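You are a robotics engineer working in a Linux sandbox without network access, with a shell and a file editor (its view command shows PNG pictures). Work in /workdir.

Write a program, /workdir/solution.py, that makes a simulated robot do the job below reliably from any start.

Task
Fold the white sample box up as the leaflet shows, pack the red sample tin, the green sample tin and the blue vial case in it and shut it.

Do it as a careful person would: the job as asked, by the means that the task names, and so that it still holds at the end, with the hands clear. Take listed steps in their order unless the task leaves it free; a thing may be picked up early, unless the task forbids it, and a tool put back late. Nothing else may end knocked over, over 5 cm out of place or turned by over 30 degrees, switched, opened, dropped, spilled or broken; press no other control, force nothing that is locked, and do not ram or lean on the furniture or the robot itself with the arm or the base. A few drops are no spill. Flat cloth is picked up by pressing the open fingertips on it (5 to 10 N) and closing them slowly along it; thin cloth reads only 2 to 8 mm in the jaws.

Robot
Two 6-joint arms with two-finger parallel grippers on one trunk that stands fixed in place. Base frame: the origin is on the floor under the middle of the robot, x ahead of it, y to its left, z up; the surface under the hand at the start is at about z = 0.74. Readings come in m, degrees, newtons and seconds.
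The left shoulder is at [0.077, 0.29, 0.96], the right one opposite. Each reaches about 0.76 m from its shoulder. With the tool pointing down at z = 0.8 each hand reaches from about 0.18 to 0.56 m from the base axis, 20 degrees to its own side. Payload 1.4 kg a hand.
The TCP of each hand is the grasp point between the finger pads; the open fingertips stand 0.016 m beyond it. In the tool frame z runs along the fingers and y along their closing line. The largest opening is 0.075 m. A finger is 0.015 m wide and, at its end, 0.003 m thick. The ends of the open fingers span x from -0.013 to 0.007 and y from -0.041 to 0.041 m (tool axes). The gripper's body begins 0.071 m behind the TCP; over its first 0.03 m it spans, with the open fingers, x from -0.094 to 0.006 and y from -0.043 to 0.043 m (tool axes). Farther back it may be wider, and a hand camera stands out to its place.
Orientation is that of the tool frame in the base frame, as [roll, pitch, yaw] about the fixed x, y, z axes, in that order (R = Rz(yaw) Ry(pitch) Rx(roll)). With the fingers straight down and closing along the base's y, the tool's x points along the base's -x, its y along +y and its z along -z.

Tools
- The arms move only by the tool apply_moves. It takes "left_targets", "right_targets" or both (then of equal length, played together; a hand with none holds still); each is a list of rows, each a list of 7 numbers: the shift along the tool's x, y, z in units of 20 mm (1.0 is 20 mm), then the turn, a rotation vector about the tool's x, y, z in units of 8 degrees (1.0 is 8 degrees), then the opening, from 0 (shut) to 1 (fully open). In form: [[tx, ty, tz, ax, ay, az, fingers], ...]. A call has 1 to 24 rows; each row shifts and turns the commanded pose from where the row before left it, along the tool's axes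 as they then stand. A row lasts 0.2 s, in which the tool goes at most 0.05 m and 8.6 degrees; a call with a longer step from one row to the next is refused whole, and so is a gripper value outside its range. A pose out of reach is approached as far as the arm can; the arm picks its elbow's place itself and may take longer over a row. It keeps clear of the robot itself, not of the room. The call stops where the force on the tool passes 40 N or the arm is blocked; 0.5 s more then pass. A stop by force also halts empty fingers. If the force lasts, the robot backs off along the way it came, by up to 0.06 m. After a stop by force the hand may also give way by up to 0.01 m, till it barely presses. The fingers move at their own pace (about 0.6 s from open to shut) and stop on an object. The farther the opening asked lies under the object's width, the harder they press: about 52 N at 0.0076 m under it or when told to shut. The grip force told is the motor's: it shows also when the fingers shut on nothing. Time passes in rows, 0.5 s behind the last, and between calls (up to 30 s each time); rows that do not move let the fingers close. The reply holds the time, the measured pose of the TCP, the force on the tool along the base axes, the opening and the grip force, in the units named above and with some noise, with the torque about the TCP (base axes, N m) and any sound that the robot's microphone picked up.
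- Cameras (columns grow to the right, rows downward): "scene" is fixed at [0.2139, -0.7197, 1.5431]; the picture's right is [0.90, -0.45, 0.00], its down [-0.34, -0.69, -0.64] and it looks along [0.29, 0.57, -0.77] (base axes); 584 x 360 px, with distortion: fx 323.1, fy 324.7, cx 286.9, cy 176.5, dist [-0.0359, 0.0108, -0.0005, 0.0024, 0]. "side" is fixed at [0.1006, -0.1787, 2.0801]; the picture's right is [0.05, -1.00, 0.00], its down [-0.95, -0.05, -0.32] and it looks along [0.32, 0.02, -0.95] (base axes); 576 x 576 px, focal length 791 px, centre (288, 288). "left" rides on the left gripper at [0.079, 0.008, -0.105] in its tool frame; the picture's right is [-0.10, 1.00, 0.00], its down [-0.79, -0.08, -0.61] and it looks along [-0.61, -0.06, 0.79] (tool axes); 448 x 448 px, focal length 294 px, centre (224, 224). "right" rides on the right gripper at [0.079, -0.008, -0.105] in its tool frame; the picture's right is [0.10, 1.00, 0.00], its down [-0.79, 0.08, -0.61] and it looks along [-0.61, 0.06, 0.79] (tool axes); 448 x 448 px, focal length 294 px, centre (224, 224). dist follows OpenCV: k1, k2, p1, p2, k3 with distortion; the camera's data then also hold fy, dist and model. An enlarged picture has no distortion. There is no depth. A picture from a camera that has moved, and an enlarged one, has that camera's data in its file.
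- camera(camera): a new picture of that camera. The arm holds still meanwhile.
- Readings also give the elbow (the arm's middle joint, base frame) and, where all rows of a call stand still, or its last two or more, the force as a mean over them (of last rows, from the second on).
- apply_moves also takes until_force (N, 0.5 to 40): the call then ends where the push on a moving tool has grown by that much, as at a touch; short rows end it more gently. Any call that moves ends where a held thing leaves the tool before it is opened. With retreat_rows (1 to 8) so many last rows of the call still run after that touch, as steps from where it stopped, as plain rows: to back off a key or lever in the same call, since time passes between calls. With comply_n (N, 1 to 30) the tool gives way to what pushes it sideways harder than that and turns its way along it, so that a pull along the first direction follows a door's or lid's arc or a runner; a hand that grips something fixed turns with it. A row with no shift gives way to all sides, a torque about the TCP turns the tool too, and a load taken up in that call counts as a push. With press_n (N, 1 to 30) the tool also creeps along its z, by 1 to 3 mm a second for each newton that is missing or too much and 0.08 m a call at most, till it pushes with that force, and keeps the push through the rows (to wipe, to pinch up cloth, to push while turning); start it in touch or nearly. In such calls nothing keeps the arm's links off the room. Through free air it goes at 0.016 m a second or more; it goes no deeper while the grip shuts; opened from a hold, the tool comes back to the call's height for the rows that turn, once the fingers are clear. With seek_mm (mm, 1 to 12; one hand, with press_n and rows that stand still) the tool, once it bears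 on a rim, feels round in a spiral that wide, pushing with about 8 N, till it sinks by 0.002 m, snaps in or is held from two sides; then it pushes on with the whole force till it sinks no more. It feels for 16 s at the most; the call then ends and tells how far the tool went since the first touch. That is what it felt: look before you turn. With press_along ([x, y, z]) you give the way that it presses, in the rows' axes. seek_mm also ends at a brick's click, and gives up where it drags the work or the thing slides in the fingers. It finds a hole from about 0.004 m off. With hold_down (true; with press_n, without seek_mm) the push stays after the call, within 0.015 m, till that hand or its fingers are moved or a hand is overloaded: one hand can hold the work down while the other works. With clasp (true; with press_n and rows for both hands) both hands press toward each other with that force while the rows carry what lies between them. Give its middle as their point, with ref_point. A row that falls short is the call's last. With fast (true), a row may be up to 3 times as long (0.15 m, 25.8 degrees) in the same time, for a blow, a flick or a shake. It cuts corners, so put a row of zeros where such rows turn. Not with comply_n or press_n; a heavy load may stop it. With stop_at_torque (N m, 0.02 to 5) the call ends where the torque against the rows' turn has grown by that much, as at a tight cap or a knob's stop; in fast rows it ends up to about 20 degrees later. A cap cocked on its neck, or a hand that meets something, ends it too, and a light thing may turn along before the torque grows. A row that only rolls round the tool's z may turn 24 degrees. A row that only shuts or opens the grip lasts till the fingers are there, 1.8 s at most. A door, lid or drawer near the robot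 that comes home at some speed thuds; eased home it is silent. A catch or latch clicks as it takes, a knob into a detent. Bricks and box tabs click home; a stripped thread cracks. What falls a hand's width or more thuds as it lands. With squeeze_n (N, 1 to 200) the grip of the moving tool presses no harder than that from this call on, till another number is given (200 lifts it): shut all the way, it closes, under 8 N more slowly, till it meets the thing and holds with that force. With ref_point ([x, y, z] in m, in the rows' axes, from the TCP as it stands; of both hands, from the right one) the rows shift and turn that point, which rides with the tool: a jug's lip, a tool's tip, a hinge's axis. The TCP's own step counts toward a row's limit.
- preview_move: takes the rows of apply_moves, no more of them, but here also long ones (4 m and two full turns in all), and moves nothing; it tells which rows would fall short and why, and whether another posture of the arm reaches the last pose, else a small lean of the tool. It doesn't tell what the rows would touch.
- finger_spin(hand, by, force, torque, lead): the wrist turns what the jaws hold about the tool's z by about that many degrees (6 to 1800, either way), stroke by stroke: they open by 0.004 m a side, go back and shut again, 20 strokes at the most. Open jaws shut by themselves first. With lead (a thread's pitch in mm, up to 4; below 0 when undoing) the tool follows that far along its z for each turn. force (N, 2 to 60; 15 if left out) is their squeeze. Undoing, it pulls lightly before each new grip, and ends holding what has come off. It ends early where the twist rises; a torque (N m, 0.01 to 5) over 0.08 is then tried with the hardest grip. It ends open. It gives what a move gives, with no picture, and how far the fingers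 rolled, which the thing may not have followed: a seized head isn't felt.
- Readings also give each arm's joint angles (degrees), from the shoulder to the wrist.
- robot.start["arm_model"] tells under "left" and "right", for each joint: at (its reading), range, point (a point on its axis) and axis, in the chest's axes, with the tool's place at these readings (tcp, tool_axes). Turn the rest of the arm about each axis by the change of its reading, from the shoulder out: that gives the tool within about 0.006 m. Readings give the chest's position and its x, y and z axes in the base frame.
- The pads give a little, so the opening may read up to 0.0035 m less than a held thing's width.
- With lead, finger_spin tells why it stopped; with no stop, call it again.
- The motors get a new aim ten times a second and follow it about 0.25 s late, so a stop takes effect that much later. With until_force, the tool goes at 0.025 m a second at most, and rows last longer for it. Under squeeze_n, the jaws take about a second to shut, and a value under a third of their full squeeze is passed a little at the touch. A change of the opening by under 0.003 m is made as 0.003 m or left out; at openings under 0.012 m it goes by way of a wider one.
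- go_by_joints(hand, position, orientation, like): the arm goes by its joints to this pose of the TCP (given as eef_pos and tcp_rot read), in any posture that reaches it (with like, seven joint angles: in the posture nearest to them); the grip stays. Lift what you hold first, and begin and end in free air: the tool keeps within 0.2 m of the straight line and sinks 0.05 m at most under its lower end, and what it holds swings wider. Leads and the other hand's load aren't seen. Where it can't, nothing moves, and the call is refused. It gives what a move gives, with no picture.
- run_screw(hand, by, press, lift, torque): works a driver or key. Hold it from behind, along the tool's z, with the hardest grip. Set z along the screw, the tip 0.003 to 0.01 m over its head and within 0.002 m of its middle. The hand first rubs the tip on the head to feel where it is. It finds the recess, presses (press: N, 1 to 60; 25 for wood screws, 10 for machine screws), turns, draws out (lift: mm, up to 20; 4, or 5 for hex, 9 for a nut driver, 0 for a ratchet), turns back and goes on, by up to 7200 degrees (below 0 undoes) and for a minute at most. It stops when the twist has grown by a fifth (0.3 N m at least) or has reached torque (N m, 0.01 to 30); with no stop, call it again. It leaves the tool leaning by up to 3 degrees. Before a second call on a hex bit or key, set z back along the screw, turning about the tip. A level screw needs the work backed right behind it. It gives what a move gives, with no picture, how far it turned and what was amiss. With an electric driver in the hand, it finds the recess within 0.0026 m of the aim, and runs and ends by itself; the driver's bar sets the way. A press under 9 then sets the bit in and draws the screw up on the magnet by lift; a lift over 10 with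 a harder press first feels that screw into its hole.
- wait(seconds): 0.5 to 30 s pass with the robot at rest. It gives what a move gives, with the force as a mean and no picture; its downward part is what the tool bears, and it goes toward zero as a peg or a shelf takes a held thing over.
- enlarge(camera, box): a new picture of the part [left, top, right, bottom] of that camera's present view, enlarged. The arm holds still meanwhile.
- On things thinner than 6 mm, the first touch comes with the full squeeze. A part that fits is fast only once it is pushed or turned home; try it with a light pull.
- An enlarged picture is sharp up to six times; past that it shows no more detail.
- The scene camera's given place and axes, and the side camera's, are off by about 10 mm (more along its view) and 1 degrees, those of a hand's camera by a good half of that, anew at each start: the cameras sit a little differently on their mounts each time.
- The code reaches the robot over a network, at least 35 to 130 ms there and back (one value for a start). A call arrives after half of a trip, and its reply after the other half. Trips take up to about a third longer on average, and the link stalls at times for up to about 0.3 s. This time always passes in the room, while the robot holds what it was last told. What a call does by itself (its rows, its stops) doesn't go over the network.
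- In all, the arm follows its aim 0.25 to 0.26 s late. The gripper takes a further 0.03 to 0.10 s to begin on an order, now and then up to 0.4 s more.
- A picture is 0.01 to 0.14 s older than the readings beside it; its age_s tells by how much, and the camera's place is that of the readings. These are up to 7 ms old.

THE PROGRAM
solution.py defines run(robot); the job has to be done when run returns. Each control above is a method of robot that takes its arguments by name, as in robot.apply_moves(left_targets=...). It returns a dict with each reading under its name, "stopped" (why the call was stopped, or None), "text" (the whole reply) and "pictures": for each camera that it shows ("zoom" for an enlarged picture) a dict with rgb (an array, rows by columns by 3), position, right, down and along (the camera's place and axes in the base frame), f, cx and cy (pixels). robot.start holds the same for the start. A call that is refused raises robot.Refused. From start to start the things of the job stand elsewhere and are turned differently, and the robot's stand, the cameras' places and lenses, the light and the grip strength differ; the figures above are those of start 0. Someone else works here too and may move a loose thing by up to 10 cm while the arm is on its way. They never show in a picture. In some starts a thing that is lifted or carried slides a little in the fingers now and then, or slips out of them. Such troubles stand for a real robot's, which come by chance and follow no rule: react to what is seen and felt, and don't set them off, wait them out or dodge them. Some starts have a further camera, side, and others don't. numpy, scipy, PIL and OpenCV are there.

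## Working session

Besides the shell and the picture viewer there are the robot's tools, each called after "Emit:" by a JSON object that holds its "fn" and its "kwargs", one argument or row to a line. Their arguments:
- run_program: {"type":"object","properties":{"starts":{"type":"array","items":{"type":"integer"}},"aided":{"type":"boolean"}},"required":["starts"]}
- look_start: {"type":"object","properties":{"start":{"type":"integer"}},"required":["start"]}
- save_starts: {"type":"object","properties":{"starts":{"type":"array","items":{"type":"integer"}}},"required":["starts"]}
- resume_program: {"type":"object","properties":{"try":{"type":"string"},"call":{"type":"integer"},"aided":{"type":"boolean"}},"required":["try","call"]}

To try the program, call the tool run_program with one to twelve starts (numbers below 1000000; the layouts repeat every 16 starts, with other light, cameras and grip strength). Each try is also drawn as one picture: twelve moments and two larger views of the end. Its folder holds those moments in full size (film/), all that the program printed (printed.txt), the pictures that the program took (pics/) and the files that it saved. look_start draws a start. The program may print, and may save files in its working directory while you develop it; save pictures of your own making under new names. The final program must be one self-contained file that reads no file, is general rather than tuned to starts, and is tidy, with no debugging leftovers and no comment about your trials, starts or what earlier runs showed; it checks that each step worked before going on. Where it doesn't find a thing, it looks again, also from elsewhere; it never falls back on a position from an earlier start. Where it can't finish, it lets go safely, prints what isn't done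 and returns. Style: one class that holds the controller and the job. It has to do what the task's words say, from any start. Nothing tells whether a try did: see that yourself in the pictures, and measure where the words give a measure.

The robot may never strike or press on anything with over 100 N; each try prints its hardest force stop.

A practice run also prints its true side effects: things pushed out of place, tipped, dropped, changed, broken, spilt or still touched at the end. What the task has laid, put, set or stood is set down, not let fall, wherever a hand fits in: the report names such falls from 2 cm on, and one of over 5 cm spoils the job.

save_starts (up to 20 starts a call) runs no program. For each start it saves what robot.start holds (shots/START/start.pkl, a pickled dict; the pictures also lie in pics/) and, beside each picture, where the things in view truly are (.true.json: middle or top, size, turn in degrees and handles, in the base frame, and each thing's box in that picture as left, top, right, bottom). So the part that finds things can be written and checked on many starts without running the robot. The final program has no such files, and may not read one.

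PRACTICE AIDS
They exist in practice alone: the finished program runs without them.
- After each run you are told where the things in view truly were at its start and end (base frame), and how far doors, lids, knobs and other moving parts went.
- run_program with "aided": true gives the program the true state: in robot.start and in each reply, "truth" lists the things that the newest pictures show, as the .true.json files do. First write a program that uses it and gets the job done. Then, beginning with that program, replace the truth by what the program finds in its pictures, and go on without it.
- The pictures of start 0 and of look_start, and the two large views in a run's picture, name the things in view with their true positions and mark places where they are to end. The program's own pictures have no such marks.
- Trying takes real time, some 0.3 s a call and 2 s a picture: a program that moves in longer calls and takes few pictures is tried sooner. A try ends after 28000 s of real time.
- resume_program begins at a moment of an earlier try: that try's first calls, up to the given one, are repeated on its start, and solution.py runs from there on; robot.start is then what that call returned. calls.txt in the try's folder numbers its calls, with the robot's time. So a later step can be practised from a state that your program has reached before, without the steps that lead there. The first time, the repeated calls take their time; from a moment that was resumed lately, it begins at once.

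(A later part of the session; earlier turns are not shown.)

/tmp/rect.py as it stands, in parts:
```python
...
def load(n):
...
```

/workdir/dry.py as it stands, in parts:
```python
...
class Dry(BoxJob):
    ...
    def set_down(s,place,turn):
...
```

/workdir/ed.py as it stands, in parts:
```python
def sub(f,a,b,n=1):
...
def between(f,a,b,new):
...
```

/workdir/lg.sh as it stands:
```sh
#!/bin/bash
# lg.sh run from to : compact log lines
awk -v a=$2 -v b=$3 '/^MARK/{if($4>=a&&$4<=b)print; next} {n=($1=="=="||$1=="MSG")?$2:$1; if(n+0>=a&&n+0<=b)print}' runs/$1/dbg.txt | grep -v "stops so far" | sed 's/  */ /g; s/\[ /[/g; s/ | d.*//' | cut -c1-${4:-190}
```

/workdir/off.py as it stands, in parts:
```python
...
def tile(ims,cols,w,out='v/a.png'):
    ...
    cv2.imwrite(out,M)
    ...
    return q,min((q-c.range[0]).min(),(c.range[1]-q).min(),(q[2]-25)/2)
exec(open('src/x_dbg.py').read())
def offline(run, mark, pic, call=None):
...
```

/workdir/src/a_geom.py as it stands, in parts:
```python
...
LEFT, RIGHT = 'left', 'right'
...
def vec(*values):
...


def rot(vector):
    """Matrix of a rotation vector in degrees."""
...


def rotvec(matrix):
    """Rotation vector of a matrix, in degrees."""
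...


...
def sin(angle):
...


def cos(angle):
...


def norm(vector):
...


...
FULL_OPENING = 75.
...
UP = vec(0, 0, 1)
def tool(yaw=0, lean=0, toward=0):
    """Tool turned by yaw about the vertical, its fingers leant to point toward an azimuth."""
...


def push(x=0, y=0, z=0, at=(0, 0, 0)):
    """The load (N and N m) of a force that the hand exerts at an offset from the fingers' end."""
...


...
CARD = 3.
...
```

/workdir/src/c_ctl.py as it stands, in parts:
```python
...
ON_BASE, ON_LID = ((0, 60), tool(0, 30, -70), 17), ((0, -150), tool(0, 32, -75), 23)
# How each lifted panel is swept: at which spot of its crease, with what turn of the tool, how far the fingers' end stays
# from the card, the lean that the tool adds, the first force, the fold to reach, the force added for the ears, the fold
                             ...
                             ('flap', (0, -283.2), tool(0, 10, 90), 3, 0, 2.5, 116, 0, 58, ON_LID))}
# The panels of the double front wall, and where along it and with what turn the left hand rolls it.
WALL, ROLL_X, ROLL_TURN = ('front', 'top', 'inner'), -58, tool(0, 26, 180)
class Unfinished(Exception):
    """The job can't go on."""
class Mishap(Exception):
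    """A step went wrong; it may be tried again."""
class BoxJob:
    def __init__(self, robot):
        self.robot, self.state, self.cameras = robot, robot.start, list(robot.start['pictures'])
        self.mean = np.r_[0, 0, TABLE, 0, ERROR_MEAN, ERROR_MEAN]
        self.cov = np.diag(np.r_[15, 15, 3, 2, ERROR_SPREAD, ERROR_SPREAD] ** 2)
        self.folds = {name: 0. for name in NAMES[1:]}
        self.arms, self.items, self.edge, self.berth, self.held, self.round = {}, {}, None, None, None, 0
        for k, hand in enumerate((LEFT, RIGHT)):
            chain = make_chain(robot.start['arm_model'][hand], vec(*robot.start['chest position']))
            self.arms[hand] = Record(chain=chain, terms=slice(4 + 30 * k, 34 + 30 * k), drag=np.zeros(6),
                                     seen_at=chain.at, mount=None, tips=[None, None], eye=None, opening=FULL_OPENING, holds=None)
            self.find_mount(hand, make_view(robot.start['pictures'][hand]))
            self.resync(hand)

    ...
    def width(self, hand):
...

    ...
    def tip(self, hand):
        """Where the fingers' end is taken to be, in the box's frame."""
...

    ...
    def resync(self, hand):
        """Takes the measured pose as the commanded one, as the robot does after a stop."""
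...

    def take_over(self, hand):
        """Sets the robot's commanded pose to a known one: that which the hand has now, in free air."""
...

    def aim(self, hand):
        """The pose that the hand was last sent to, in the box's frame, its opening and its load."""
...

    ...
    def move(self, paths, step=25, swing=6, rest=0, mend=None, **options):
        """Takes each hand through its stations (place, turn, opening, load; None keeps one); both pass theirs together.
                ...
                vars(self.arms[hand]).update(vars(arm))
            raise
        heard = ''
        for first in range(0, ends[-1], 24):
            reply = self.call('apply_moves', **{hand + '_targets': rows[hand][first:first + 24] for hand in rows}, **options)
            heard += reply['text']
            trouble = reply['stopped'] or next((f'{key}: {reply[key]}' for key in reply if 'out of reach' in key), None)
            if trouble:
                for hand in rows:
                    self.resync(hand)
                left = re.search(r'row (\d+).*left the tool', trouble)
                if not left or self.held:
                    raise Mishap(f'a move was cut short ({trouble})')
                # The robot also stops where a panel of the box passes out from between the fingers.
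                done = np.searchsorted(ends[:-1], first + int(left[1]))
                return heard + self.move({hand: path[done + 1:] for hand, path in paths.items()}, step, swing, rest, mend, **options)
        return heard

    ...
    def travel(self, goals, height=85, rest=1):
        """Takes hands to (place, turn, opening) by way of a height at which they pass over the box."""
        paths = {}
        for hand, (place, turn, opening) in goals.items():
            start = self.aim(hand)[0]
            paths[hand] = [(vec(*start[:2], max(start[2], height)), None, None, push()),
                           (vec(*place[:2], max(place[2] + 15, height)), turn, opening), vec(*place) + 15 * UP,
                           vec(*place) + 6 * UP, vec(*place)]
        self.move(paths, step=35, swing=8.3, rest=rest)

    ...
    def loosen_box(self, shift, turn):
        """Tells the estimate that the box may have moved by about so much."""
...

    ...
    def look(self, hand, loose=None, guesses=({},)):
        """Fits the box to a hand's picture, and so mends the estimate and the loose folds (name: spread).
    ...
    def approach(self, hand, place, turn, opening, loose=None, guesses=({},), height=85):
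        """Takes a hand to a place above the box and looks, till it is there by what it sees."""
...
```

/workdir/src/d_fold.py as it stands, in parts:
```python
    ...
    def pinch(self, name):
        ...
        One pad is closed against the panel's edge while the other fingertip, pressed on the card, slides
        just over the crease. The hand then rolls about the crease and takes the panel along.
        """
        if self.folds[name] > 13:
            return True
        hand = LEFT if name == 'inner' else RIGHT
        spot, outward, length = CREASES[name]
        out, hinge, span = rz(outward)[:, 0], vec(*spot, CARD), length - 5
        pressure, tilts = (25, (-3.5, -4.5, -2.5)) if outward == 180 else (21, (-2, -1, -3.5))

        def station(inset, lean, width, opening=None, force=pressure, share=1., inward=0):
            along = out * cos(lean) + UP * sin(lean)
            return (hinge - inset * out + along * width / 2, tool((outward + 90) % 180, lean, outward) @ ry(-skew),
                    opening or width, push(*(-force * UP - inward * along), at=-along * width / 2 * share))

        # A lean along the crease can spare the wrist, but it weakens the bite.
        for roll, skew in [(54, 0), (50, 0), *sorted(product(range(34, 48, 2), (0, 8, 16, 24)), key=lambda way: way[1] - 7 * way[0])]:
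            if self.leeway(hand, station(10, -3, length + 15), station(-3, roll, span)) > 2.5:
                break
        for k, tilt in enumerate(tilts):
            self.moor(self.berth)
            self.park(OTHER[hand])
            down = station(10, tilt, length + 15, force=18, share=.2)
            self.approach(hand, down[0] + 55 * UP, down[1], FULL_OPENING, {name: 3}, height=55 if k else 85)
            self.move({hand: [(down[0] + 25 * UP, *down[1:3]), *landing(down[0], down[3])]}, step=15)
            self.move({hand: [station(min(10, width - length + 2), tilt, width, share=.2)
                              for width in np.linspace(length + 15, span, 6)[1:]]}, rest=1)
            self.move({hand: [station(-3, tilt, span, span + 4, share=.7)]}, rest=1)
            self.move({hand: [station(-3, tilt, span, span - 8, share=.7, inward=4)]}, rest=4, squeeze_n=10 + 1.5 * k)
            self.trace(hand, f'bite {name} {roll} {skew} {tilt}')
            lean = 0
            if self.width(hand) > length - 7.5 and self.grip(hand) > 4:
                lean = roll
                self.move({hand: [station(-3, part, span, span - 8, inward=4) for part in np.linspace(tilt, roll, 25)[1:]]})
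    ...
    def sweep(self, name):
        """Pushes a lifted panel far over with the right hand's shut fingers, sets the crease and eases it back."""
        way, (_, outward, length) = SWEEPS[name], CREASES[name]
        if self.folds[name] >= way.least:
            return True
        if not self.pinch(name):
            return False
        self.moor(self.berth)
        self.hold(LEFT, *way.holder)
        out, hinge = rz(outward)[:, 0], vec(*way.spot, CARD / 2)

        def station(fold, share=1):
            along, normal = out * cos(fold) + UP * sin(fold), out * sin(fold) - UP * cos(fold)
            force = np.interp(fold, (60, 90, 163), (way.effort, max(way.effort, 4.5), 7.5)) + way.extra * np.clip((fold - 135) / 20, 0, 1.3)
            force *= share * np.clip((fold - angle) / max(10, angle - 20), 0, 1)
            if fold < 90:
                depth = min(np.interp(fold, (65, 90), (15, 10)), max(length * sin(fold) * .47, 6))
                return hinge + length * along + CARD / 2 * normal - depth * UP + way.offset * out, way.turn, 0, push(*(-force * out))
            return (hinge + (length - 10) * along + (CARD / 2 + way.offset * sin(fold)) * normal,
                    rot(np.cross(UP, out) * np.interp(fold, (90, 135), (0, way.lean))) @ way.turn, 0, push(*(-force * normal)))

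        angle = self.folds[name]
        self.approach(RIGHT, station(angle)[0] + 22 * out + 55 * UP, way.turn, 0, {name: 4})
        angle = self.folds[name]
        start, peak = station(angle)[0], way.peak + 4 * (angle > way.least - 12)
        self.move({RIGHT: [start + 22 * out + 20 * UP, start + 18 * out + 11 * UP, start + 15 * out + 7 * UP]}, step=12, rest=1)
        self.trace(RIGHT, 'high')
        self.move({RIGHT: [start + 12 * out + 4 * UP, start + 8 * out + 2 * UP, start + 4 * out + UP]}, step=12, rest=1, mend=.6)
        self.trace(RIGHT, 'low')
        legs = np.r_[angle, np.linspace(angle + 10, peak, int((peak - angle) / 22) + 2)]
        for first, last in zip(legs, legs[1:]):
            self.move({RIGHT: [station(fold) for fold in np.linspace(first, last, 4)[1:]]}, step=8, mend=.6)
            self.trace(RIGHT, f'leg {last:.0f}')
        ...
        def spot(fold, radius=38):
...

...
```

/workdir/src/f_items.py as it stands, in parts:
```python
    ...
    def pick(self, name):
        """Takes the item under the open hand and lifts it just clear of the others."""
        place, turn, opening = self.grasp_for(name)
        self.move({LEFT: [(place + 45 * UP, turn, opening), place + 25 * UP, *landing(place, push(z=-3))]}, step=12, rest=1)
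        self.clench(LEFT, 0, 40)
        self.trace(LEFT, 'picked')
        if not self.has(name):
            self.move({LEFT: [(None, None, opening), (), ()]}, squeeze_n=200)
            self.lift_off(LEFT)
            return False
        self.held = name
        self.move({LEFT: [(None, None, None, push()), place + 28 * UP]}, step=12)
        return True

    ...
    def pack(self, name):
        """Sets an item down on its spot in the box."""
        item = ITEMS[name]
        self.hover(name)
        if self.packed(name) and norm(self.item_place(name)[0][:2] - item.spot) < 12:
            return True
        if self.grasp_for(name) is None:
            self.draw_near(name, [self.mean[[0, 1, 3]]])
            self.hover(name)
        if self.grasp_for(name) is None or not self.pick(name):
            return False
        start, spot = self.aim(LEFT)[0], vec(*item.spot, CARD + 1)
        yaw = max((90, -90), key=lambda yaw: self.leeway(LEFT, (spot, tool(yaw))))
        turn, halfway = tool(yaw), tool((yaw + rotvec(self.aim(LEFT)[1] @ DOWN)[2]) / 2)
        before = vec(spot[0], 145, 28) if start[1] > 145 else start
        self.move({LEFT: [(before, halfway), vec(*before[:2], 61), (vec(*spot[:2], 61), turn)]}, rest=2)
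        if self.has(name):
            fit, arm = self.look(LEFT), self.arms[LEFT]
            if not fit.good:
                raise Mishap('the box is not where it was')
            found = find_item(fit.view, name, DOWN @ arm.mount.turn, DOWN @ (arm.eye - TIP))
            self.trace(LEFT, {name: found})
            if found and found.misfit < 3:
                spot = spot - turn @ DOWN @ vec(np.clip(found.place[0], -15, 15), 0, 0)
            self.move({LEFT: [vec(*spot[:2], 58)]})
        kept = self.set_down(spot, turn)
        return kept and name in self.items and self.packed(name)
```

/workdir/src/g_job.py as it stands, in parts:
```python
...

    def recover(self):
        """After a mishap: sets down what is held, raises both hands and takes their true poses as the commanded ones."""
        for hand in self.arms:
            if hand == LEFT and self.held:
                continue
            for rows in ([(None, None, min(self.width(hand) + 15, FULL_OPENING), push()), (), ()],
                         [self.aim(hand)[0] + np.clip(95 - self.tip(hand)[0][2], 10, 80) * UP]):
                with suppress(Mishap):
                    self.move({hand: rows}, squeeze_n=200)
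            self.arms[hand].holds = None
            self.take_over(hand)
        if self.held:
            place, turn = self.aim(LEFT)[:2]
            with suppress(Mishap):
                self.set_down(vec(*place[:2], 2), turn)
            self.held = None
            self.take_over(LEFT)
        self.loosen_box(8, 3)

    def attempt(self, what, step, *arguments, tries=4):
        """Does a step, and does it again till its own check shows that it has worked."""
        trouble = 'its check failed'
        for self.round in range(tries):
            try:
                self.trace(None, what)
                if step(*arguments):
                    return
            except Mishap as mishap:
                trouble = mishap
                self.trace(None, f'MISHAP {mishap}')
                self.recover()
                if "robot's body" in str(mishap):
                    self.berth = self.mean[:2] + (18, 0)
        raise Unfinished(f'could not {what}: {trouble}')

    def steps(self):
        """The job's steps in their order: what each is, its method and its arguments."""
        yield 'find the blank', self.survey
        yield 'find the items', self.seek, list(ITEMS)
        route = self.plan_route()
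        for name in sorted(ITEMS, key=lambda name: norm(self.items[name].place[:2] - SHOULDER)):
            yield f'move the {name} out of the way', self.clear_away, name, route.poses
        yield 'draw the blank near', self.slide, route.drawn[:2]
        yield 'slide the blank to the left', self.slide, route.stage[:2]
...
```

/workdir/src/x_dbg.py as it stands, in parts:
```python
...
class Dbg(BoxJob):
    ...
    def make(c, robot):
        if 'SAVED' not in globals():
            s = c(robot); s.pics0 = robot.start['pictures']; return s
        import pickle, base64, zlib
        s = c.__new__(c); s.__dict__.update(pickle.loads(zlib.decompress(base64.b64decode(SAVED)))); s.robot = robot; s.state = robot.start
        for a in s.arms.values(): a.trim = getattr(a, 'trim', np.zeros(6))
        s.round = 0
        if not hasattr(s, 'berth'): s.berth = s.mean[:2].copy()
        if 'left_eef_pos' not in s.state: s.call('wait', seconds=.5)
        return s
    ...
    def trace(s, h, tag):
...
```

```bash
cd /workdir && ./lg.sh 073_start12 308 362 170 | cut -c1-230; grep "MSG 318" runs/073_start12/dbg.txt; grep "MSG 55" runs/073_start4/dbg.txt
```

```text
 MSG 310 heard: click, click
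310 pressed l [-61.2 78.7 13.8] e [-3.2 2.7 1.8] r [0.6 0.4 -0.5] F [-0.9 0.9 29.3] w 12.5 g 0 fbe=95 inner=92 nbe=93
MARK 24 call 312 t=630
== 312 t=630 fold the near wing fbe=95 nbe=93
316 look l ok 102 - 1 dp [1.8 2. -4.6] dr [0.7 -0. 0.1] 
 MSG 318 right hand out of reach, approached as far as the arm can: row 16 (row 16: the arm would meet the robot's body; short by 0.003 m and 0.0 degrees)
== 318 t=645 MISHAP a move was cut short (right hand out of reach, approached as far as the arm can: row 16 (row 16: the arm would meet the robot's body; short by 0.003 m
== 324 t=653 fold the near wing fbe=95 fw=30 flap=27 nbe=93 nw=23
327 look r ok 77 - 45 dp [-1. -1.2 -0.9] dr [-0. 0.1 0.6] 
329 slid r [18.6 -21.5 2.5] e [-9.8 0.1 -0.5] r [-0. 1.9 1.5] F [-11.6 -2.9 15.2] w 74.9 g 0 fbe=95 nbe=93
332 look r ok 113 - 44 dp [1.7 0.1 0.6] dr [0.1 -0.2 -0.1] 
335 look l ok 102 - 1 dp [0.7 0.1 -0. ] dr [0. -0.1 -0.2] 
338 look r ok 130 - 13 dp [2.7 0.5 0.7] dr [0.4 -0.2 0.1] nw=23(42, 1)
339 high r [-139.6 -216.2 15.6] e [-0.9 -0.7 0.6] r [-0.1 0.2 -0.1] F [-2.3 -0.2 0.2] w 0.0 g 39 fbe=95 fw=30 flap=27 nbe=93 nw=23
340 low r [-125.9 -214.5 10. ] e [0.9 0.5 0.6] r [-0.3 -0.2 -0. ] F [-2.5 -0.2 0.9] w 0.0 g 38 fbe=95 fw=30 flap=27 nbe=93 nw=23
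341 leg 33 r [-119.4 -215.7 12.6] e [0.4 -0.7 0.7] r [-0.1 -0.3 0.3] F [-7.5 1.4 -2.2] w 0.0 g 38 fbe=95 fw=30 flap=27 nbe=93 nw=25
342 leg 51 r [-117.5 -216.2 15.9] e [-6.1 -1.2 -1.6] r [0.1 1.1 -0. ] F [-8.8 -0.5 -0.3] w 0.0 g 39 fbe=95 fw=30 flap=27 nbe=93 nw=30
343 leg 69 r [-109.9 -217.8 22.5] e [-9.3 -2.7 -2.3] r [-0.5 1.9 -0.1] F [-9.5 0.5 0.4] w 0.0 g 39 fbe=95 fw=30 flap=27 nbe=93 nw=42
344 leg 88 r [-99.3 -219. 28.5] e [-11.4 -4. -3.1] r [-0.8 2.3 -0.4] F [-12.5 -1.5 4.1] w 0.0 g 38 fbe=95 fw=30 flap=27 nbe=93 nw=53
345 leg 106 r [-97.6 -219.4 29.2] e [-20. -4.4 -2.8] r [-0.6 4. -0.2] F [-15.4 -1.9 11.5] w 0.0 g 38 fbe=95 fw=30 flap=27 nbe=93 nw=55
346 leg 124 r [-99.8 -222.8 17.7] e [-31.3 -7.6 -10.9] r [-1.3 6.4 -0.4] F [-14.5 -0.8 6.2] w 0.0 g 38 fbe=95 fw=30 flap=27 nbe=93 nw=33
348 look r ok 104 - 12 dp [-15.9 9.1 0.3] dr [0.2 0. -4.5] nw=27(39, 1)
== 348 t=698 fold the near wing fbe=95 fw=30 flap=27 nbe=93 nw=27
350 look r ok 131 - 12 dp [-0.2 -0.5 -0.2] dr [0.1 0.1 -0. ] nw=27(44, 1)
351 high r [-137.2 -217.4 17. ] e [0.3 -2.1 0.4] r [0. 0.1 -0. ] F [-2.9 0.4 1. ] w 0.0 g 38 fbe=95 fw=30 flap=27 nbe=93 nw=27
352 low r [-125.9 -214.2 10.9] e [-0.3 0.8 -0.1] r [-0. 0. 0.] F [-2.4 0.2 2.1] w 0.0 g 38 fbe=95 fw=30 flap=27 nbe=93 nw=27
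353 leg 37 r [-116.8 -214.4 14.2] e [1.4 0.7 1.1] r [0. -0.6 0.3] F [-6.7 1.3 -2.6] w 0.0 g 39 fbe=95 fw=30 flap=27 nbe=93 nw=31
354 leg 55 r [-114.3 -215.1 18.3] e [-5.1 0. -0.7] r [0.1 0.7 -0. ] F [-9.8 0.9 1.1] w 0.0 g 38 fbe=95 fw=30 flap=27 nbe=93 nw=38
355 leg 72 r [-109.1 -215.1 24.1] e [-10.7 -0.1 -2.2] r [0.1 2.2 -0.1] F [-12.1 0.6 5.2] w 0.0 g 38 fbe=95 fw=30 flap=27 nbe=93 nw=48
356 leg 90 r [-78.5 -215.2 35.3] e [7.7 -0.2 3.2] r [0.2 -1.2 0.1] F [-7.3 -0.1 0.2] w 0.0 g 39 fbe=95 fw=30 flap=27 nbe=93 nw=98
357 leg 108 r [-66.1 -214.2 33.7] e [10.5 0.8 1.9] r [-0. -2.2 0.2] F [-7.5 -0.7 1. ] w 0.0 g 39 fbe=95 fw=30 flap=27 nbe=93 nw=118
358 leg 126 r [-61.1 -214. 30.1] e [7. 1.2 1.8] r [-0.1 -1.6 -0. ] F [-6.6 0.6 3.2] w 0.0 g 39 fbe=95 fw=30 flap=27 nbe=93 nw=130
359 leg 143 r [-54.5 -213.7 23.1] e [5. 1.3 0.9] r [0.2 -0.9 0.2] F [-4. 0.7 4.8] w 0.0 g 38 fbe=95 fw=30 flap=27 nbe=93 nw=146
360 leg 161 r [-50.4 -213.2 13.2] e [3.8 1.8 -0.4] r [0.3 -0.5 0.2] F [-2.6 0.7 4.3] w 0.0 g 38 fbe=95 fw=29 flap=27 nbe=93 nw=165
361 peak r [-50.3 -213.3 13.1] e [3.8 1.7 -0.5] r [0.3 -0.5 0.2] F [-3.4 0.8 3. ] w 0.0 g 38 fbe=95 fw=29 flap=27 nbe=93 nw=165
   MSG 318 right hand out of reach, approached as far as the arm can: row 16 (row 16: the arm would meet the robot's body; short by 0.003 m and 0.0 degrees)
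   MSG 55 right hand out of reach, approached as far as the arm can: row 16 (row 16: the arm would meet the robot's body; short by 0.005 m and 1.0 degrees)
```

```bash
cd /workdir && python3 - <<'E'
exec(open('off.py').read())
tile([cv2.imread(f'runs/073_start8/fit{n}.jpg') for n in (377,389,408)]+[cv2.imread(sorted(glob.glob('runs/073_start2/fit*.jpg'))[-4])],2,560)
E
for s in 2 4 7 12; do grep -A9 "pack the" runs/073_start$s/dbg.txt | grep " look " | cut -c1-90; echo; done; ./lg.sh 073_start7 310 340 220; ./lg.sh 073_start12 22 52 220;  ./lg.sh 073_start12 230 252 200
```

```text
386 look l ok 94 - 40 dp [ 2.4  3.7 -0.5] dr [ 0.5 -0.2 -0.4] 
398 look l ok 54 - 26 dp [-1.3  0.7  0.1] dr [0.1 0.2 0.1] 
416 look l ok 88 - 37 dp [ 0.4 -2.3  0.3] dr [-0.2 -0.1 -0.1] 

374 look l ok 106 - 56 dp [ 1.4  1.9 -1.3] dr [ 0.3 -0.1 -0.1] 
386 look l ok 69 - 25 dp [-0.3  0.3  0.2] dr [ 0.1 -0.   0. ] 
408 look l ok 103 - 11 dp [ 0.1 -0.7 -0.2] dr [-0.1 -0.1  0.1] 

335 look l ok 108 - 44 dp [ 2.8 -0.1 -1.5] dr [-0.1 -0.3  0. ] 
354 look l ok 69 - 14 dp [-0.1 -0.5 -0.4] dr [-0.1  0.  -0.1] 
372 look l ok 95 - 46 dp [-1.3 -0.4 -0. ] dr [ 0.   0.2 -0. ] 

417 look l ok 113 - 63 dp [ 1.1  3.6 -1.3] dr [ 0.5  0.  -0.2] 
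429 look l ok 78 - 18 dp [-0.4  0.5  0.2] dr [-0.   0.2  0.1] 
441 look l ok 91 - 49 dp [-0.7 -0.9  0.5] dr [-0.1  0.1 -0.2] 
448 look l ok 132 - 67 dp [ 0.1 -3.1  2.3] dr [-0.3  0.2  0.1] back=38(1, 1) lid=9(0, 0)

310 lifted r [-2.5 -183.2 188. ] e [-2.5 1.1 -0.2] r [-0.3 0.3 0.8] F [-5.6 -3.3 -4.9] w 2.3 g 28 flap=51 lid=11 nbe=92
313 look r ok 110 - 35 dp [0.1 0.8 0.2] dr [0.2 -0.2 -0.3] back=18(12, 0) lid=-1(0, 0) flap=67(31, 8)
316 peak r [-5.1 -20.8 162. ] e [-5.1 -0.3 -3.3] r [0. 0.9 0.5] F [-0. -1.7 3.1] w 0.0 g 37 back=90 flap=68 inner=91 lid=28 nw=99 top=88
320 look l ok 178 - 77 dp [-0.4 -0.5 0.8] dr [-0.1 -0.2 -0.4] back=43(5, 0) lid=12(0, 0)
MARK 28 call 320 t=673
== 320 t=673 pack the red sample tin fw=98 flap=68 inner=91 lid=12 nw=99 top=88
322 items r [418.1 234.9 0.5] y180 m0.2 T[415. 246. -0.5 111. 0. ];
324 picked l [12.2 245.8 -1.6] e [-0.6 0. -2.6] r [0.3 -0.1 0.2] F [-1.3 0.3 4.6] w 0.0 g 41 back=43 fw=98 flap=68 inner=91 lid=12 nw=99 top=88
== 326 t=687 pack the red sample tin back=43 fw=98 flap=68 inner=91 lid=12 nw=99 top=88
328 items r [496.1 198.7 1.2] y3 m0.4 T[496. 209. -0.5 105. 0. ];
330 items r [497.2 196.1 0.8] y1 m0.2 T[496. 209. -0.5 105. 0. ]; g [626.5 136. 0. ] y29 m5.2 T[630. 142. -0.5 32. 0. ]; b [633.4 1. 0. ] y121 m5.2 T[657. 14. -0.5 -66. 0. ];
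332 picked l [90.9 206.9 -1.4] e [-0.5 0.9 -2.4] r [0.3 -0.3 0.2] F [-1. 1.6 6.1] w 47.3 g 36 back=43 fw=98 flap=68 inner=91 lid=12 nw=99 top=88
335 look l ok 108 - 44 dp [2.8 -0.1 -1.5] dr [-0.1 -0.3 0. ] 
335 items r [1.6 -0.3 -1.2] y178 m0.3 T[379. 23. 60.5 14. 1. ];
337 set down l [-32.6 26.3 1.7] e [-2.6 -2.3 -2.3] r [-0.4 0.2 -0.3] F [0.7 -0.6 6.2] w 47.3 g 36 back=43 flap=68 inner=91 lid=12 nbe=92 top=88
340 items r [374.9 15.3 -0.5] y1 m0.2 T[376. 23. 2.5 14. 0. ];
MARK 29 call 340 t=713
== 340 t=713 pack the green sample tin back=43 flap=68 inner=91 lid=12 nbe=92 top=88
24 look l ok 293 - 0 dp [0.8 -2. -3.3] dr [0.8 -1.4 -0.1] 
== 24 t=32 find the items
26 items r [346.1 133.1 1. ] y180 m0.4 T[340. 133. -0.5 -117. 0. ]; g [520.1 166.2 -3.4] y177 m0.7 T[512. 163. -0.5 -84. 0. ]; b [507.9 273.9 0. ] y116 m4.3 T[514. 268. -0.5 -65. 0. ];
28 items r [353.8 130.1 0. ] y167 m4.5 T[340. 133. -0.5 -117. 0. ]; g [517.3 161.2 -1.7] y3 m0.4 T[512. 163. -0.5 -84. 0. ]; b [510.6 254.8 0. ] y116 m3.7 T[514. 268. -0.5 -65. 0. ];
30 items r [353.9 132.7 0. ] y17 m3.7 T[340. 133. -0.5 -117. 0. ]; g [519.7 167.3 -4.8] y6 m0.7 T[512. 163. -0.5 -84. 0. ]; b [524.6 273.1 -9.1] y115 m1.2 T[514. 268. -0.5 -65. 0. ];
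MARK 2 call 30 t=40
== 30 t=40 move the red sample tin out of the way
32 items r [343.4 133.2 -0.6] y146 m0.3 T[340. 133. -0.5 -117. 0. ]; g [516.8 165.7 -2.9] y178 m0.7 T[512. 163. -0.5 -84. 0. ];
34 picked l [-183.9 210.6 -2.5] e [-3.5 -0.6 -3.5] r [0.5 0.5 -0. ] F [0.3 0.4 4.9] w 0.0 g 1
== 36 t=54 move the red sample tin out of the way
38 items r [410.9 171.1 -7.9] y178 m2.4 T[402. 171. -0.5 -118. 0. ]; g [517.1 167.1 -2.6] y174 m0.7 T[512. 163. -0.5 -84. 0. ];
40 items r [405.1 170.4 -0.9] y162 m0.2 T[402. 171. -0.5 -118. 0. ]; g [516.2 163.7 -3.3] y9 m0.5 T[512. 163. -0.5 -84. 0. ];
42 picked l [-144.6 270.2 -2.5] e [-4. -1.1 -3.5] r [0.1 0.4 0.2] F [-3.3 -0. 4.9] w 47.4 g 38
45 set down l [-290.1 289.3 -1.5] e [-2.4 -0.3 -2.5] r [-0.1 0. 0. ] F [-0.2 -0.9 3.2] w 47.4 g 38
48 items r [279.5 253.6 -2. ] y0 m0.3 T[279. 250. -0.5 -124. 0. ]; g [513.3 171.2 -7.9] y1 m1.0 T[512. 163. -0.5 -84. 0. ]; b [478.6 275.1 0. ] y113 m5.2 T[514. 268. -0.5 -65. 0. ];
MARK 3 call 48 t=75
== 48 t=75 move the blue vial case out of the way
MARK 4 call 48 t=75
== 48 t=75 move the green sample tin out of the way
50 items g [517.9 162.6 -3.7] y6 m0.4 T[512. 163. -0.5 -84. 0. ]; b [519.7 269.4 -4.5] y115 m0.7 T[514. 268. -0.5 -65. 0. ];
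52 picked l [-40.3 312.4 -3.1] e [-5. -0.1 -4.1] r [-0.2 0.9 0.4] F [-2.4 -1.2 6.2] w 47.4 g 39
232 look r ok 113 - 44 dp [-2. -1.6 -0.6] dr [-0.1 0.3 -0. ] fs=95(38, 1) fbe=-46(19, 12)
235 ear held r [85.5 -114. 28.5] e [-1. 2.2 -2.5] r [-0.3 -0.3 0.5] F [6.7 4. -0.3] w 2.6 g 21 ffe=-44 fw=30 inner=21 nfe=-38 top=1
238 ear peak r [70.5 -49.2 29.9] e [-3. -6.7 -1.1] r [-1.6 0.5 2.4] F [-4.2 -6.3 0.5] w 3.8 g 22 back=-1 fbe=152 ffe=-44 fw=30 front=1 inner=21 nfe=-38 top=1
241 look r ok 90 - 16 dp [0.5 0.6 -0.3] dr [-0.4 -0.1 1. ] fbe=88(25, 7) fs=88(22, 1)
== 241 t=473 fold in the far back ear ffe=-44 fs=86 fw=30 front=1 inner=21 nfe=-38 top=1
243 look r ok 81 - 4 dp [0.5 0.3 -1. ] dr [0. 0. -0.3] fs=86(29, 2) fbe=88(0, 0)
246 ear held r [43.6 -79.2 28.4] e [-4.9 0.5 -2.6] r [-0.2 0.4 0.5] F [-1. -2.5 2.3] w 2.2 g 50 fbe=88 ffe=-44 fs=86 fw=30 front=1 inner=21 nfe=-38 top=1
248 ear peak r [72.1 -35. 27.2] e [-4.6 6.5 -3.8] r [1. 0.8 2. ] F [-4.8 -4.6 -1. ] w 2.9 g 23 back=-1 fbe=161 ffe=-44 fw=30 front=1 inner=21 nbe=-38 nfe=-38 top=1
251 look r ok 94 - 13 dp [-0.2 -0.8 0.6] dr [-0.1 -0.1 -0.4] fbe=95(23, 11) fs=86(21, 1)
MARK 20 call 251 t=494
== 251 t=494 fold in the near back ear fbe=96 ffe=-44 fs=86 fw=30 front=1 inner=21 nfe=-38 top=1
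```

View /workdir/v/a.png

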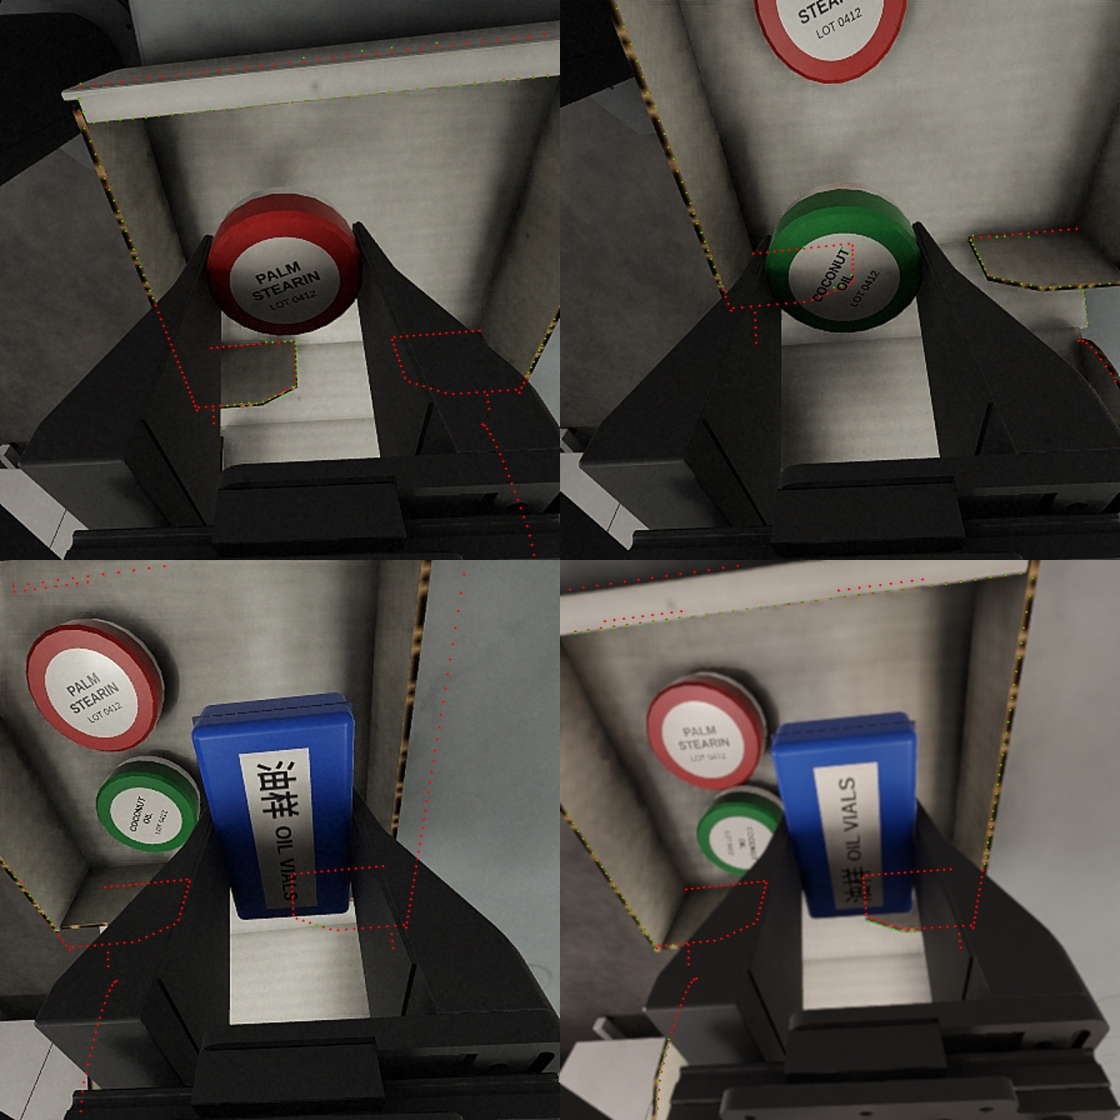

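```bash
cd /workdir && for s in 2 4 8 7 12; do echo "-- $s"; awk '/^== /{on=($0~/raise the near side/)} on&&/ (leg [0-9]+|peak|look) r/' runs/073_start$s/dbg.txt | sed 's/  */ /g; s/\[ /[/g; s/ | d.*//' | grep -v "look r ok.*\] $" | awk '/leg|peak/{match($0,/e \[[^]]*\]/); e=substr($0,RSTART,RLENGTH); match($0,/F \[[^]]*\]/); f=substr($0,RSTART,RLENGTH); match($0,/ns=[0-9]+/); printf "%s %s %s %s; ", $3, e, f, substr($0,RSTART,RLENGTH)} END{print ""}'; done
```

```text
-- 2
29 e [0.7 -0.7 -0.2] F [-5.4 0.9 -2.2] ns=25; 47 e [-3. -1.6 -0.5] F [-6.5 0.5 -2.7] ns=37; 65 e [-5.9 -3. -0.3] F [-9. -1.4 0.5] ns=50; 83 e [5.7 -3.1 3.3] F [-7.3 -1.6 0.6] ns=83; 101 e [8.3 -2.5 0.6] F [-7.4 -0.8 0.6] ns=102; 118 e [5.2 -1.6 0.5] F [-7.4 -0.6 2.9] ns=116; 136 e [4.3 -0.4 -0.7] F [-6.1 -0.6 4.5] ns=135; 154 e [0.8 -0.2 4.5] F [-8.5 -1.9 19. ] ns=145; r e [5.7 0.2 -4.6] F [-4.8 -0.3 11.7] ns=159; 
-- 4
31 e [-0.7 0.7 -0.1] F [-5.4 0.5 -2. ] ns=24; 49 e [-6.2 0.5 -1.9] F [-5.5 0.3 -2.5] ns=33; 66 e [-10.4 -0.2 -1.1] F [-10.1 -0.5 2. ] ns=47; 84 e [10.4 -0.4 5.1] F [-7.3 -0.5 -0.3] ns=92; 101 e [12.4 0.2 0.5] F [-8. 0.2 1.1] ns=111; 119 e [6.3 0.6 0.6] F [-6.8 0.8 2.3] ns=120; 136 e [4.5 0.5 0. ] F [-7.3 -0.3 5.5] ns=136; 154 e [1.4 1.4 4. ] F [-9.1 0.9 18.7] ns=145; r e [6.5 1.3 -4.7] F [-5.3 -0. 10.5] ns=159; 
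-- 8
27 e [-0.7 -0.8 0.5] F [-6.7 -0.2 -1.8] ns=22; 45 e [-5.9 -1. -0.3] F [-6.6 0.7 -2. ] ns=31; 63 e [-12.3 -2. -2.6] F [-10.1 -0.5 1.5] ns=41; 81 e [-5.2 -1.9 3.6] F [-9.4 -1.4 5.8] ns=72; 100 e [15.4 -0.5 0.3] F [-7.4 -0.2 1.1] ns=115; 118 e [9.1 -0.1 -0.9] F [-7.5 -1.5 1.8] ns=125; 136 e [3.9 0.7 0.4] F [-8.1 -2.4 5.1] ns=135; 154 e [-0.6 1.2 4. ] F [-9.2 -0.4 17.7] ns=145; r e [5. 1.3 -5.8] F [-6.7 0.2 12. ] ns=160; 
-- 7
33 e [-0.6 0.8 0.7] F [-5.8 -0.5 -1.6] ns=27; 53 e [-6.4 0.3 -1. ] F [-7.9 1.8 -1.3] ns=39; 73 e [-2.7 0.5 3.2] F [-9. -1.6 3.7] ns=67; 93 e [8.4 0.7 0.9] F [-7.1 -3. 2.6] ns=101; 114 e [8. 1. -2.4] F [-6.7 -1.6 1.8] ns=121; 134 e [3. 1. -2.] F [-7. -2.7 2.1] ns=134; 154 e [-2.5 0.1 2.4] F [-10.2 -1.6 16.1] ns=143; r e [3.2 0.3 -7.2] F [-7. -1.8 10.6] ns=159; 
-- 12
33 e [-0.3 0.8 0.6] F [-6.6 -0.1 -2.1] ns=28; 53 e [-4.6 0.5 0.4] F [-6.8 0.7 -0.9] ns=42; 73 e [-6.1 -1.3 0.1] F [-9.7 -1.8 2.4] ns=60; 94 e [7.7 -0.6 1.7] F [-5.8 -2.8 1. ] ns=97; 114 e [4.2 0.8 -0.2] F [-6.7 -2.2 2.4] ns=112; 134 e [4.5 0.9 -1.8] F [-7. -3.1 5. ] ns=135; 154 e [-1.2 0.7 4.4] F [-8.6 -2.7 17.8] ns=143; r e [4.3 0.9 -4.6] F [-6.4 -2.3 13.6] ns=160; 
```

```bash
cd /workdir && python3 - <<'E'
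exec(open('ed.py').read())
# any stop resets both hands
sub('src/c_ctl.py','''                for hand in rows:
                    self.resync(hand)
                left = re.search(r'row (\\d+).*left the tool', trouble)
                if not left or self.held:
                    raise Mishap(f'a move was cut short ({trouble})')
                # The robot also stops where a panel of the box passes out from between the fingers.
''','''                pressing = {hand: [self.aim(hand)] for hand, arm in self.arms.items() if hand not in rows and arm.load.any()}
                for hand in self.arms if reply['stopped'] else rows:
                    self.resync(hand)
                self.stopped, left = True, re.search(r'row (\\d+).*left the tool', trouble)
                if not left or self.held:
                    raise Mishap(f'a move was cut short ({trouble})')
                # The robot also stops where a panel of the box passes out from between the fingers.
                if pressing:
                    self.move(pressing, rest=1)
''')
sub('src/c_ctl.py',"        self.arms, self.items, self.edge, self.berth, self.held, self.round = {}, {}, None, None, None, 0\n",
"        self.arms, self.items, self.edge, self.berth, self.held = {}, {}, None, None, None\n        self.round, self.stopped = 0, False\n")
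sub('src/x_dbg.py',"        s.round = 0\n","        s.round = 0; s.stopped = False\n")
# travel: long turns by way of the wrist's middle
sub('src/c_ctl.py','''            start = self.aim(hand)[0]
            paths[hand] = [(vec(*start[:2], max(start[2], height)), None, None, push()),
                           (vec(*place[:2], max(place[2] + 15, height)), turn, opening), vec(*place) + 15 * UP,
                           vec(*place) + 6 * UP, vec(*place)]
''','''            start, before = self.aim(hand)[:2]
            start, above = vec(*start[:2], max(start[2], height)), vec(*place[:2], max(place[2] + 15, height))
            midway = [((start + above) / 2, tool(-self.mean[3]))] if norm(rotvec(before.T @ turn)) > 135 else []
            paths[hand] = [(start, None, None, push()), *midway, (above, turn, opening), place + 15 * UP, place + 6 * UP, place]
''')
# near sweeps with a pad of the open jaws
between('src/c_ctl.py',"# How each lifted panel is swept","# The panels of the double",'''# How each lifted panel is swept: at which spot of its crease, with what turn and opening of the tool, how far the
# pushing fingertip stays from the card, the lean that the tool adds, the fold to reach, the force added for the ears,
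# the fold to keep, and how the card is held meanwhile.
SWEEPS = {name: Record(**dict(zip(('spot', 'turn', 'opening', 'offset', 'lean', 'peak', 'extra', 'least', 'holder'), way)))
          for name, *way in (('near side', (-86.5, -40), tool(85, 8, 0), 70, 1, 0, 154, 9, 85, ON_BASE),
                             ('far side', (86.5, -45), tool(0, 18, 50), 0, 8, 20, 160, 9, 85, ON_BASE),
                             ('near wing', (-82.3, -215), tool(85, 17, 60), 70, 1, 0, 161, 0, 92, ON_LID),
                             ('far wing', (82.3, -205), tool(0, 18, 50), 0, 8, 20, 160, 0, 92, ON_LID),
                             ('flap', (0, -283.2), tool(0, 10, 90), 0, 3, 0, 116, 0, 58, ON_LID))}
''')
between('src/d_fold.py',"        def station(fold, share=1):","        start, peak = station(angle)[0]",'''        def station(fold, share=1):
            along, normal = out * cos(fold) + UP * sin(fold), out * sin(fold) - UP * cos(fold)
            force = np.interp(fold, (60, 90, 163), (2.5, 4.5, 7.5)) + way.extra * np.clip((fold - 135) / 20, 0, 1.3)
            force *= share * np.clip((fold - angle) / max(10, angle - 20), 0, 1)
            turn = rot(np.cross(UP, out) * np.interp(fold, (90, 135), (0, way.lean))) @ way.turn
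            if fold < 90:
                depth = min(np.interp(fold, (65, 90), (15, 10)), max(length * sin(fold) * .47, 6))
                place, normal = hinge + length * along + CARD / 2 * normal - depth * UP + way.offset * out, out
            else:
                place = hinge + (length - 10) * along + (CARD / 2 + way.offset * sin(fold)) * normal
            finger = turn[:, 1] * way.opening / 2
            return place - finger, turn, way.opening, push(*(-force * normal), at=finger)

        angle = self.folds[name]
        self.approach(RIGHT, station(angle)[0] + 22 * out + 55 * UP, way.turn, way.opening, {name: 4})
        angle = self.folds[name]
''')
sub('src/d_fold.py','"""Pushes a lifted panel far over with the right hand\'s shut fingers, sets','"""Pushes a lifted panel far over with a fingertip of the right hand, sets')
# pinch
sub('src/d_fold.py',"key=lambda way: way[1] - 7 * way[0])","key=lambda way: way[1] - 1.1 * way[0])")
sub('src/d_fold.py',"        for k, tilt in enumerate(tilts):\n","        for k, tilt in enumerate(np.roll(tilts, -(self.round // 2))):\n")
sub('src/d_fold.py',"force=18, share=.2)","force=15, share=.2)")
sub('src/d_fold.py',"tilt, width, share=.2)","tilt, width, force=15, share=.2)")
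sub('src/d_fold.py',"(25, (-3.5, -4.5, -2.5))","(25, (-3.5, -2.5, -4.5))")
# items
sub('src/f_items.py',"        self.held = name\n","        self.held, self.taken_from = name, (place, turn)\n")
sub('src/c_ctl.py',"        self.round, self.stopped = 0, False\n","        self.round, self.stopped, self.taken_from = 0, False, None\n")
sub('src/f_items.py','''            fit, arm = self.look(LEFT), self.arms[LEFT]
            if not fit.good:
                raise Mishap('the box is not where it was')
''','''            fit, arm = self.look(LEFT), self.arms[LEFT]
            if not fit.good:    # more of the box shows from over its front wall
                self.loosen_box(10, 3)
                fit = self.approach(LEFT, vec(0, 60, 85), turn, 0)
                self.move({LEFT: [vec(*spot[:2], 61)]}, rest=1)
''')
sub('src/f_items.py',"        kept = self.set_down(spot, turn)\n","        kept = self.set_down(spot, turn)\n        self.loosen_box(4, 1.5)\n")
between('src/g_job.py',"    def recover(self):","    def steps(self):",'''    def recover(self):
        """After a mishap: puts back what is held, raises both hands and takes their true poses as the commanded ones."""
        for hand in self.arms:
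            opening = None if hand == LEFT and self.held else min(self.width(hand) + 15, FULL_OPENING)
            with suppress(Mishap):
                self.move({hand: [(None, None, opening, push()), (), ()]}, **({} if opening is None else {'squeeze_n': 200}))
            with suppress(Mishap):
                self.move({hand: [self.aim(hand)[0] + np.clip(95 - self.tip(hand)[0][2], 10, 80) * UP]})
            self.arms[hand].holds = None
            self.take_over(hand)
        self.loosen_box(8, 3)
        self.stopped = False
        if self.held:
            place, turn = self.taken_from
            with suppress(Mishap):
                self.travel({LEFT: (place + 60 * UP, turn, 0)})
                self.set_down(place, turn)
            self.held = None
            self.recover()

    def attempt(self, what, step, *arguments, tries=5):
        """Does a step, and does it again till its own check shows that it has worked."""
        trouble = 'its check failed'
        for self.round in range(tries):
            self.trace(None, what)
            try:
                done = step(*arguments)
            except Mishap as mishap:
                done, trouble, self.stopped = False, mishap, True
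                self.trace(None, f'MISHAP {mishap}')
                if "robot's body" in str(mishap):
                    self.berth = self.mean[:2] + (18, 0)
            if self.stopped:
                self.recover()
            if done:
                return
        raise Unfinished(f'could not {what}: {trouble}')

''')
E
python3 - <<'E'
exec(open('/workdir/off.py').read())
print(tool(85,8,0)[:,1], tool(85,17,60)[:,1])
E
./mk.sh exp/all.py runs/073_start9/mark_9.pkl; python3 dry.py 2 0 4 8 13
```

```text
[-1.   0.1 -0.1] [-1.   0.1 -0.1]
== layout 0 [ 515.  -199.1] -14.0 edge 312
  draw the blank near                True low 1 ('L6', ([-86., 395.,  96.])) gap 521 wx 393 15s [ 425. -199.]
  break the crease of the near side  True low 2 ('R3', ([-109.,  -35.,   35.])) gap 355 wx 325 23s bite near side 40 0 -3.5
  break the crease of the near wing  True low 2 ('R3', ([-100., -222.,   34.])) gap 355 wx 328 24s bite near wing 46 0 -3.5
  break the crease of the inner wall True low 2 ('L3', ([-10., 158.,  35.])) gap 317 wx 332 27s bite inner 44 0 -2.0
  raise the lid                      True low 2 ('R3', ([   0., -184.,  188.])) gap 243 wx 413 45s
  total 706
== layout 4 [ 445.6 -242.6] -337.0 edge 262
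  raise the near side                True low 3 ('R3', ([-107.,  -35.,   37.])) gap 116 wx 278 64s bite near side 46 0 -3.5
  break the crease of the near wing  True low 5 ('R3', ([-100., -222.,   34.])) gap 373 wx 327 24s bite near wing 46 0 -3.5
  break the crease of the far side   True low -1 ('R6', ([109., -45.,  85.])) gap 365 wx 330 24s
  break the crease of the far wing   True low -1 ('R6', ([109., -45.,  85.])) gap 386 wx 375 24s
  break the crease of the inner wall True low 4 ('L3', ([-10., 158.,  35.])) gap 319 wx 321 26s bite inner 44 0 -2.0
  total 699
== layout 8 [507.  -41.4] -331.0 edge 312
  find the blank                     True low 1 ('R6', ([-48., -38., 120.])) gap 261 wx 340 11s
  raise the near side                True low 1 ('R3', ([-109.,  -35.,   34.])) gap 115 wx 295 64s bite near side 38 0 -3.5
  break the crease of the near wing  True low 2 ('R3', ([-100., -222.,   34.])) gap 391 wx 344 24s bite near wing 46 0 -3.5
  break the crease of the inner wall True low 2 ('L3', ([-10., 158.,  35.])) gap 317 wx 332 27s bite inner 44 0 -2.0
  raise the lid                      True low 2 ('R3', ([   0., -184.,  188.])) gap 243 wx 413 45s
  total 719
== layout 13 [ 433.1 -218. ] -30.0 edge 212
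  break the crease of the near side  True low 1 ('R3', ([-108.,  -35.,   36.])) gap 339 wx 306 23s bite near side 42 0 -3.5
  break the crease of the near wing  True low 5 ('R3', ([-100., -222.,   34.])) gap 339 wx 310 24s bite near wing 46 0 -3.5
  break the crease of the inner wall True low 4 ('L3', ([-10., 158.,  35.])) gap 319 wx 321 26s bite inner 44 0 -2.0
  total 737resume at call 90
```

Emit:
{"fn": "resume_program", "kwargs": {
  "try": "073_start9",
  "call": 90,
  "aided": true
}}

```text
start 9: the program ran to its end; ended at 1001 s after 394 calls; force stops 1, the hardest at 40 N; side effects: none; picture: runs/074_start9/film.png
truly, at the start (base frame, m): white sample box middle [0.389, -0.34, 0.741], turned 174.0 degrees; red sample tin middle [0.404, 0.111, 0.75], turned -51.0 degrees; white sample box inside top [0.389, -0.341, 0.743], turned 174.0 degrees; green sample tin middle [0.264, 0.038, 0.75], turned 5.0 degrees; blue vial case middle [0.509, 0.11, 0.75], turned -125.0 degrees; white sample box right front ear middle [0.29, -0.221, 0.741], turned to -0.0 degrees (shut 90.0, open 0.0); white sample box front wall middle [0.4, -0.234, 0.741], turned to -0.0 degrees (shut 90.0, open 0.0); white sample box wall top middle [0.403, -0.206, 0.741], turned to -0.0 degrees (shut 90.0, open 0.0); white sample box inner wall middle [0.406, -0.179, 0.741], turned to 0.0 degrees (shut 90.0, open 0.0); white sample box right side middle [0.278, -0.328, 0.741], turned to 0.0 degrees (shut 90.0, open 0.0); white sample box left front ear middle [0.51, -0.244, 0.741], turned to -0.0 degrees (shut 90.0, open 0.0); white sample box left side middle [0.5, -0.351, 0.741], turned to 0.0 degrees (shut 90.0, open 0.0); white sample box right back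 ear middle [0.268, -0.433, 0.741], turned to 0.0 degrees (shut 90.0, open 0.0); white sample box back wall middle [0.378, -0.445, 0.741], turned to -0.0 degrees (shut 90.0, open 0.0); white sample box left back ear middle [0.488, -0.456, 0.741], turned to 0.0 degrees (shut 90.0, open 0.0); box leaflet middle [0.719, -0.207, 0.873], turned -81.0 degrees
truly, at the end (base frame, m): white sample box middle [0.386, -0.008, 0.741], turned -179.0 degrees; red sample tin middle [0.354, 0.018, 0.753], turned -137.0 degrees; white sample box inside top [0.386, -0.01, 0.743], turned -179.0 degrees; green sample tin middle [0.352, -0.039, 0.753], turned -79.0 degrees; blue vial case middle [0.416, 0.005, 0.753], turned 91.0 degrees; white sample box wall top middle [0.385, 0.07, 0.791], turned to 89.2 degrees (shut 90.0, open 0.0); white sample box front wall middle [0.385, 0.074, 0.766], turned to 89.4 degrees (shut 90.0, open 0.0); white sample box lid flap middle [0.385, 0.062, 0.771], turned to 87.3 degrees (shut 90.0, open 0.0); white sample box inner wall middle [0.385, 0.066, 0.766], turned to 90.0 degrees (shut 90.0, open 0.0); white sample box right front ear middle [0.328, 0.07, 0.766], turned to 89.6 degrees (shut 90.0, open 0.0); white sample box left front ear middle [0.442, 0.071, 0.766], turned to 89.6 degrees (shut 90.0, open 0.0); white sample box lid middle [0.386, -0.015, 0.791], turned to 92.3 degrees (shut 90.0, open 0.0); white sample box right lid wing middle [0.306, -0.013, 0.772], turned to 97.2 degrees (shut 90.0, open 0.0); white sample box left lid wing middle [0.466, -0.011, 0.772], turned to 96.6 degrees (shut 90.0, open 0.0); white sample box right side middle [0.3, -0.009, 0.766], turned to 90.2 degrees (shut 90.0, open 0.0); white sample box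 left side middle [0.473, -0.007, 0.766], turned to 90.0 degrees (shut 90.0, open 0.0)
truly, parts that move: white sample box right front ear turns from 90 (shut) to 0 (open) degrees: -0 at the start, -77.1 to 153.6 on the way, 89.6 at the end; white sample box front wall turns from 90 (shut) to 0 (open) degrees: -0 at the start, -1.2 to 90.7 on the way, 89.4 at the end; white sample box wall top turns from 90 (shut) to 0 (open) degrees: -0 at the start, -1.8 to 90.1 on the way, 89.2 at the end; white sample box inner wall turns from 90 (shut) to 0 (open) degrees: 0 at the start, 0 to 137.9 on the way, 90 at the end; white sample box right side turns from 90 (shut) to 0 (open) degrees: 0 at the start, 0 to 160.4 on the way, 90.2 at the end; white sample box left front ear turns from 90 (shut) to 0 (open) degrees: -0 at the start, -77.7 to 150.8 on the way, 89.6 at the end; white sample box left side turns from 90 (shut) to 0 (open) degrees: 0 at the start, 0 to 160.7 on the way, 90 at the end; white sample box right back ear turns from 90 (shut) to 0 (open) degrees: 0 at the start, -77 to 159.6 on the way, 89.5 at the end
  167 again: break the crease of the far wing
  227 again: raise the near side
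  451 shut the lid MISHAP a move was cut short (stopped in row 7 (right hand): the force on the tool passed its limit at 40 N (the readings are from after the stop); the
  457 again: shut the lid
DONE t=994 fw=97 flap=87 lid=92 nw=97 | d [-7.2 4.9 -2.  1. ] t0
```

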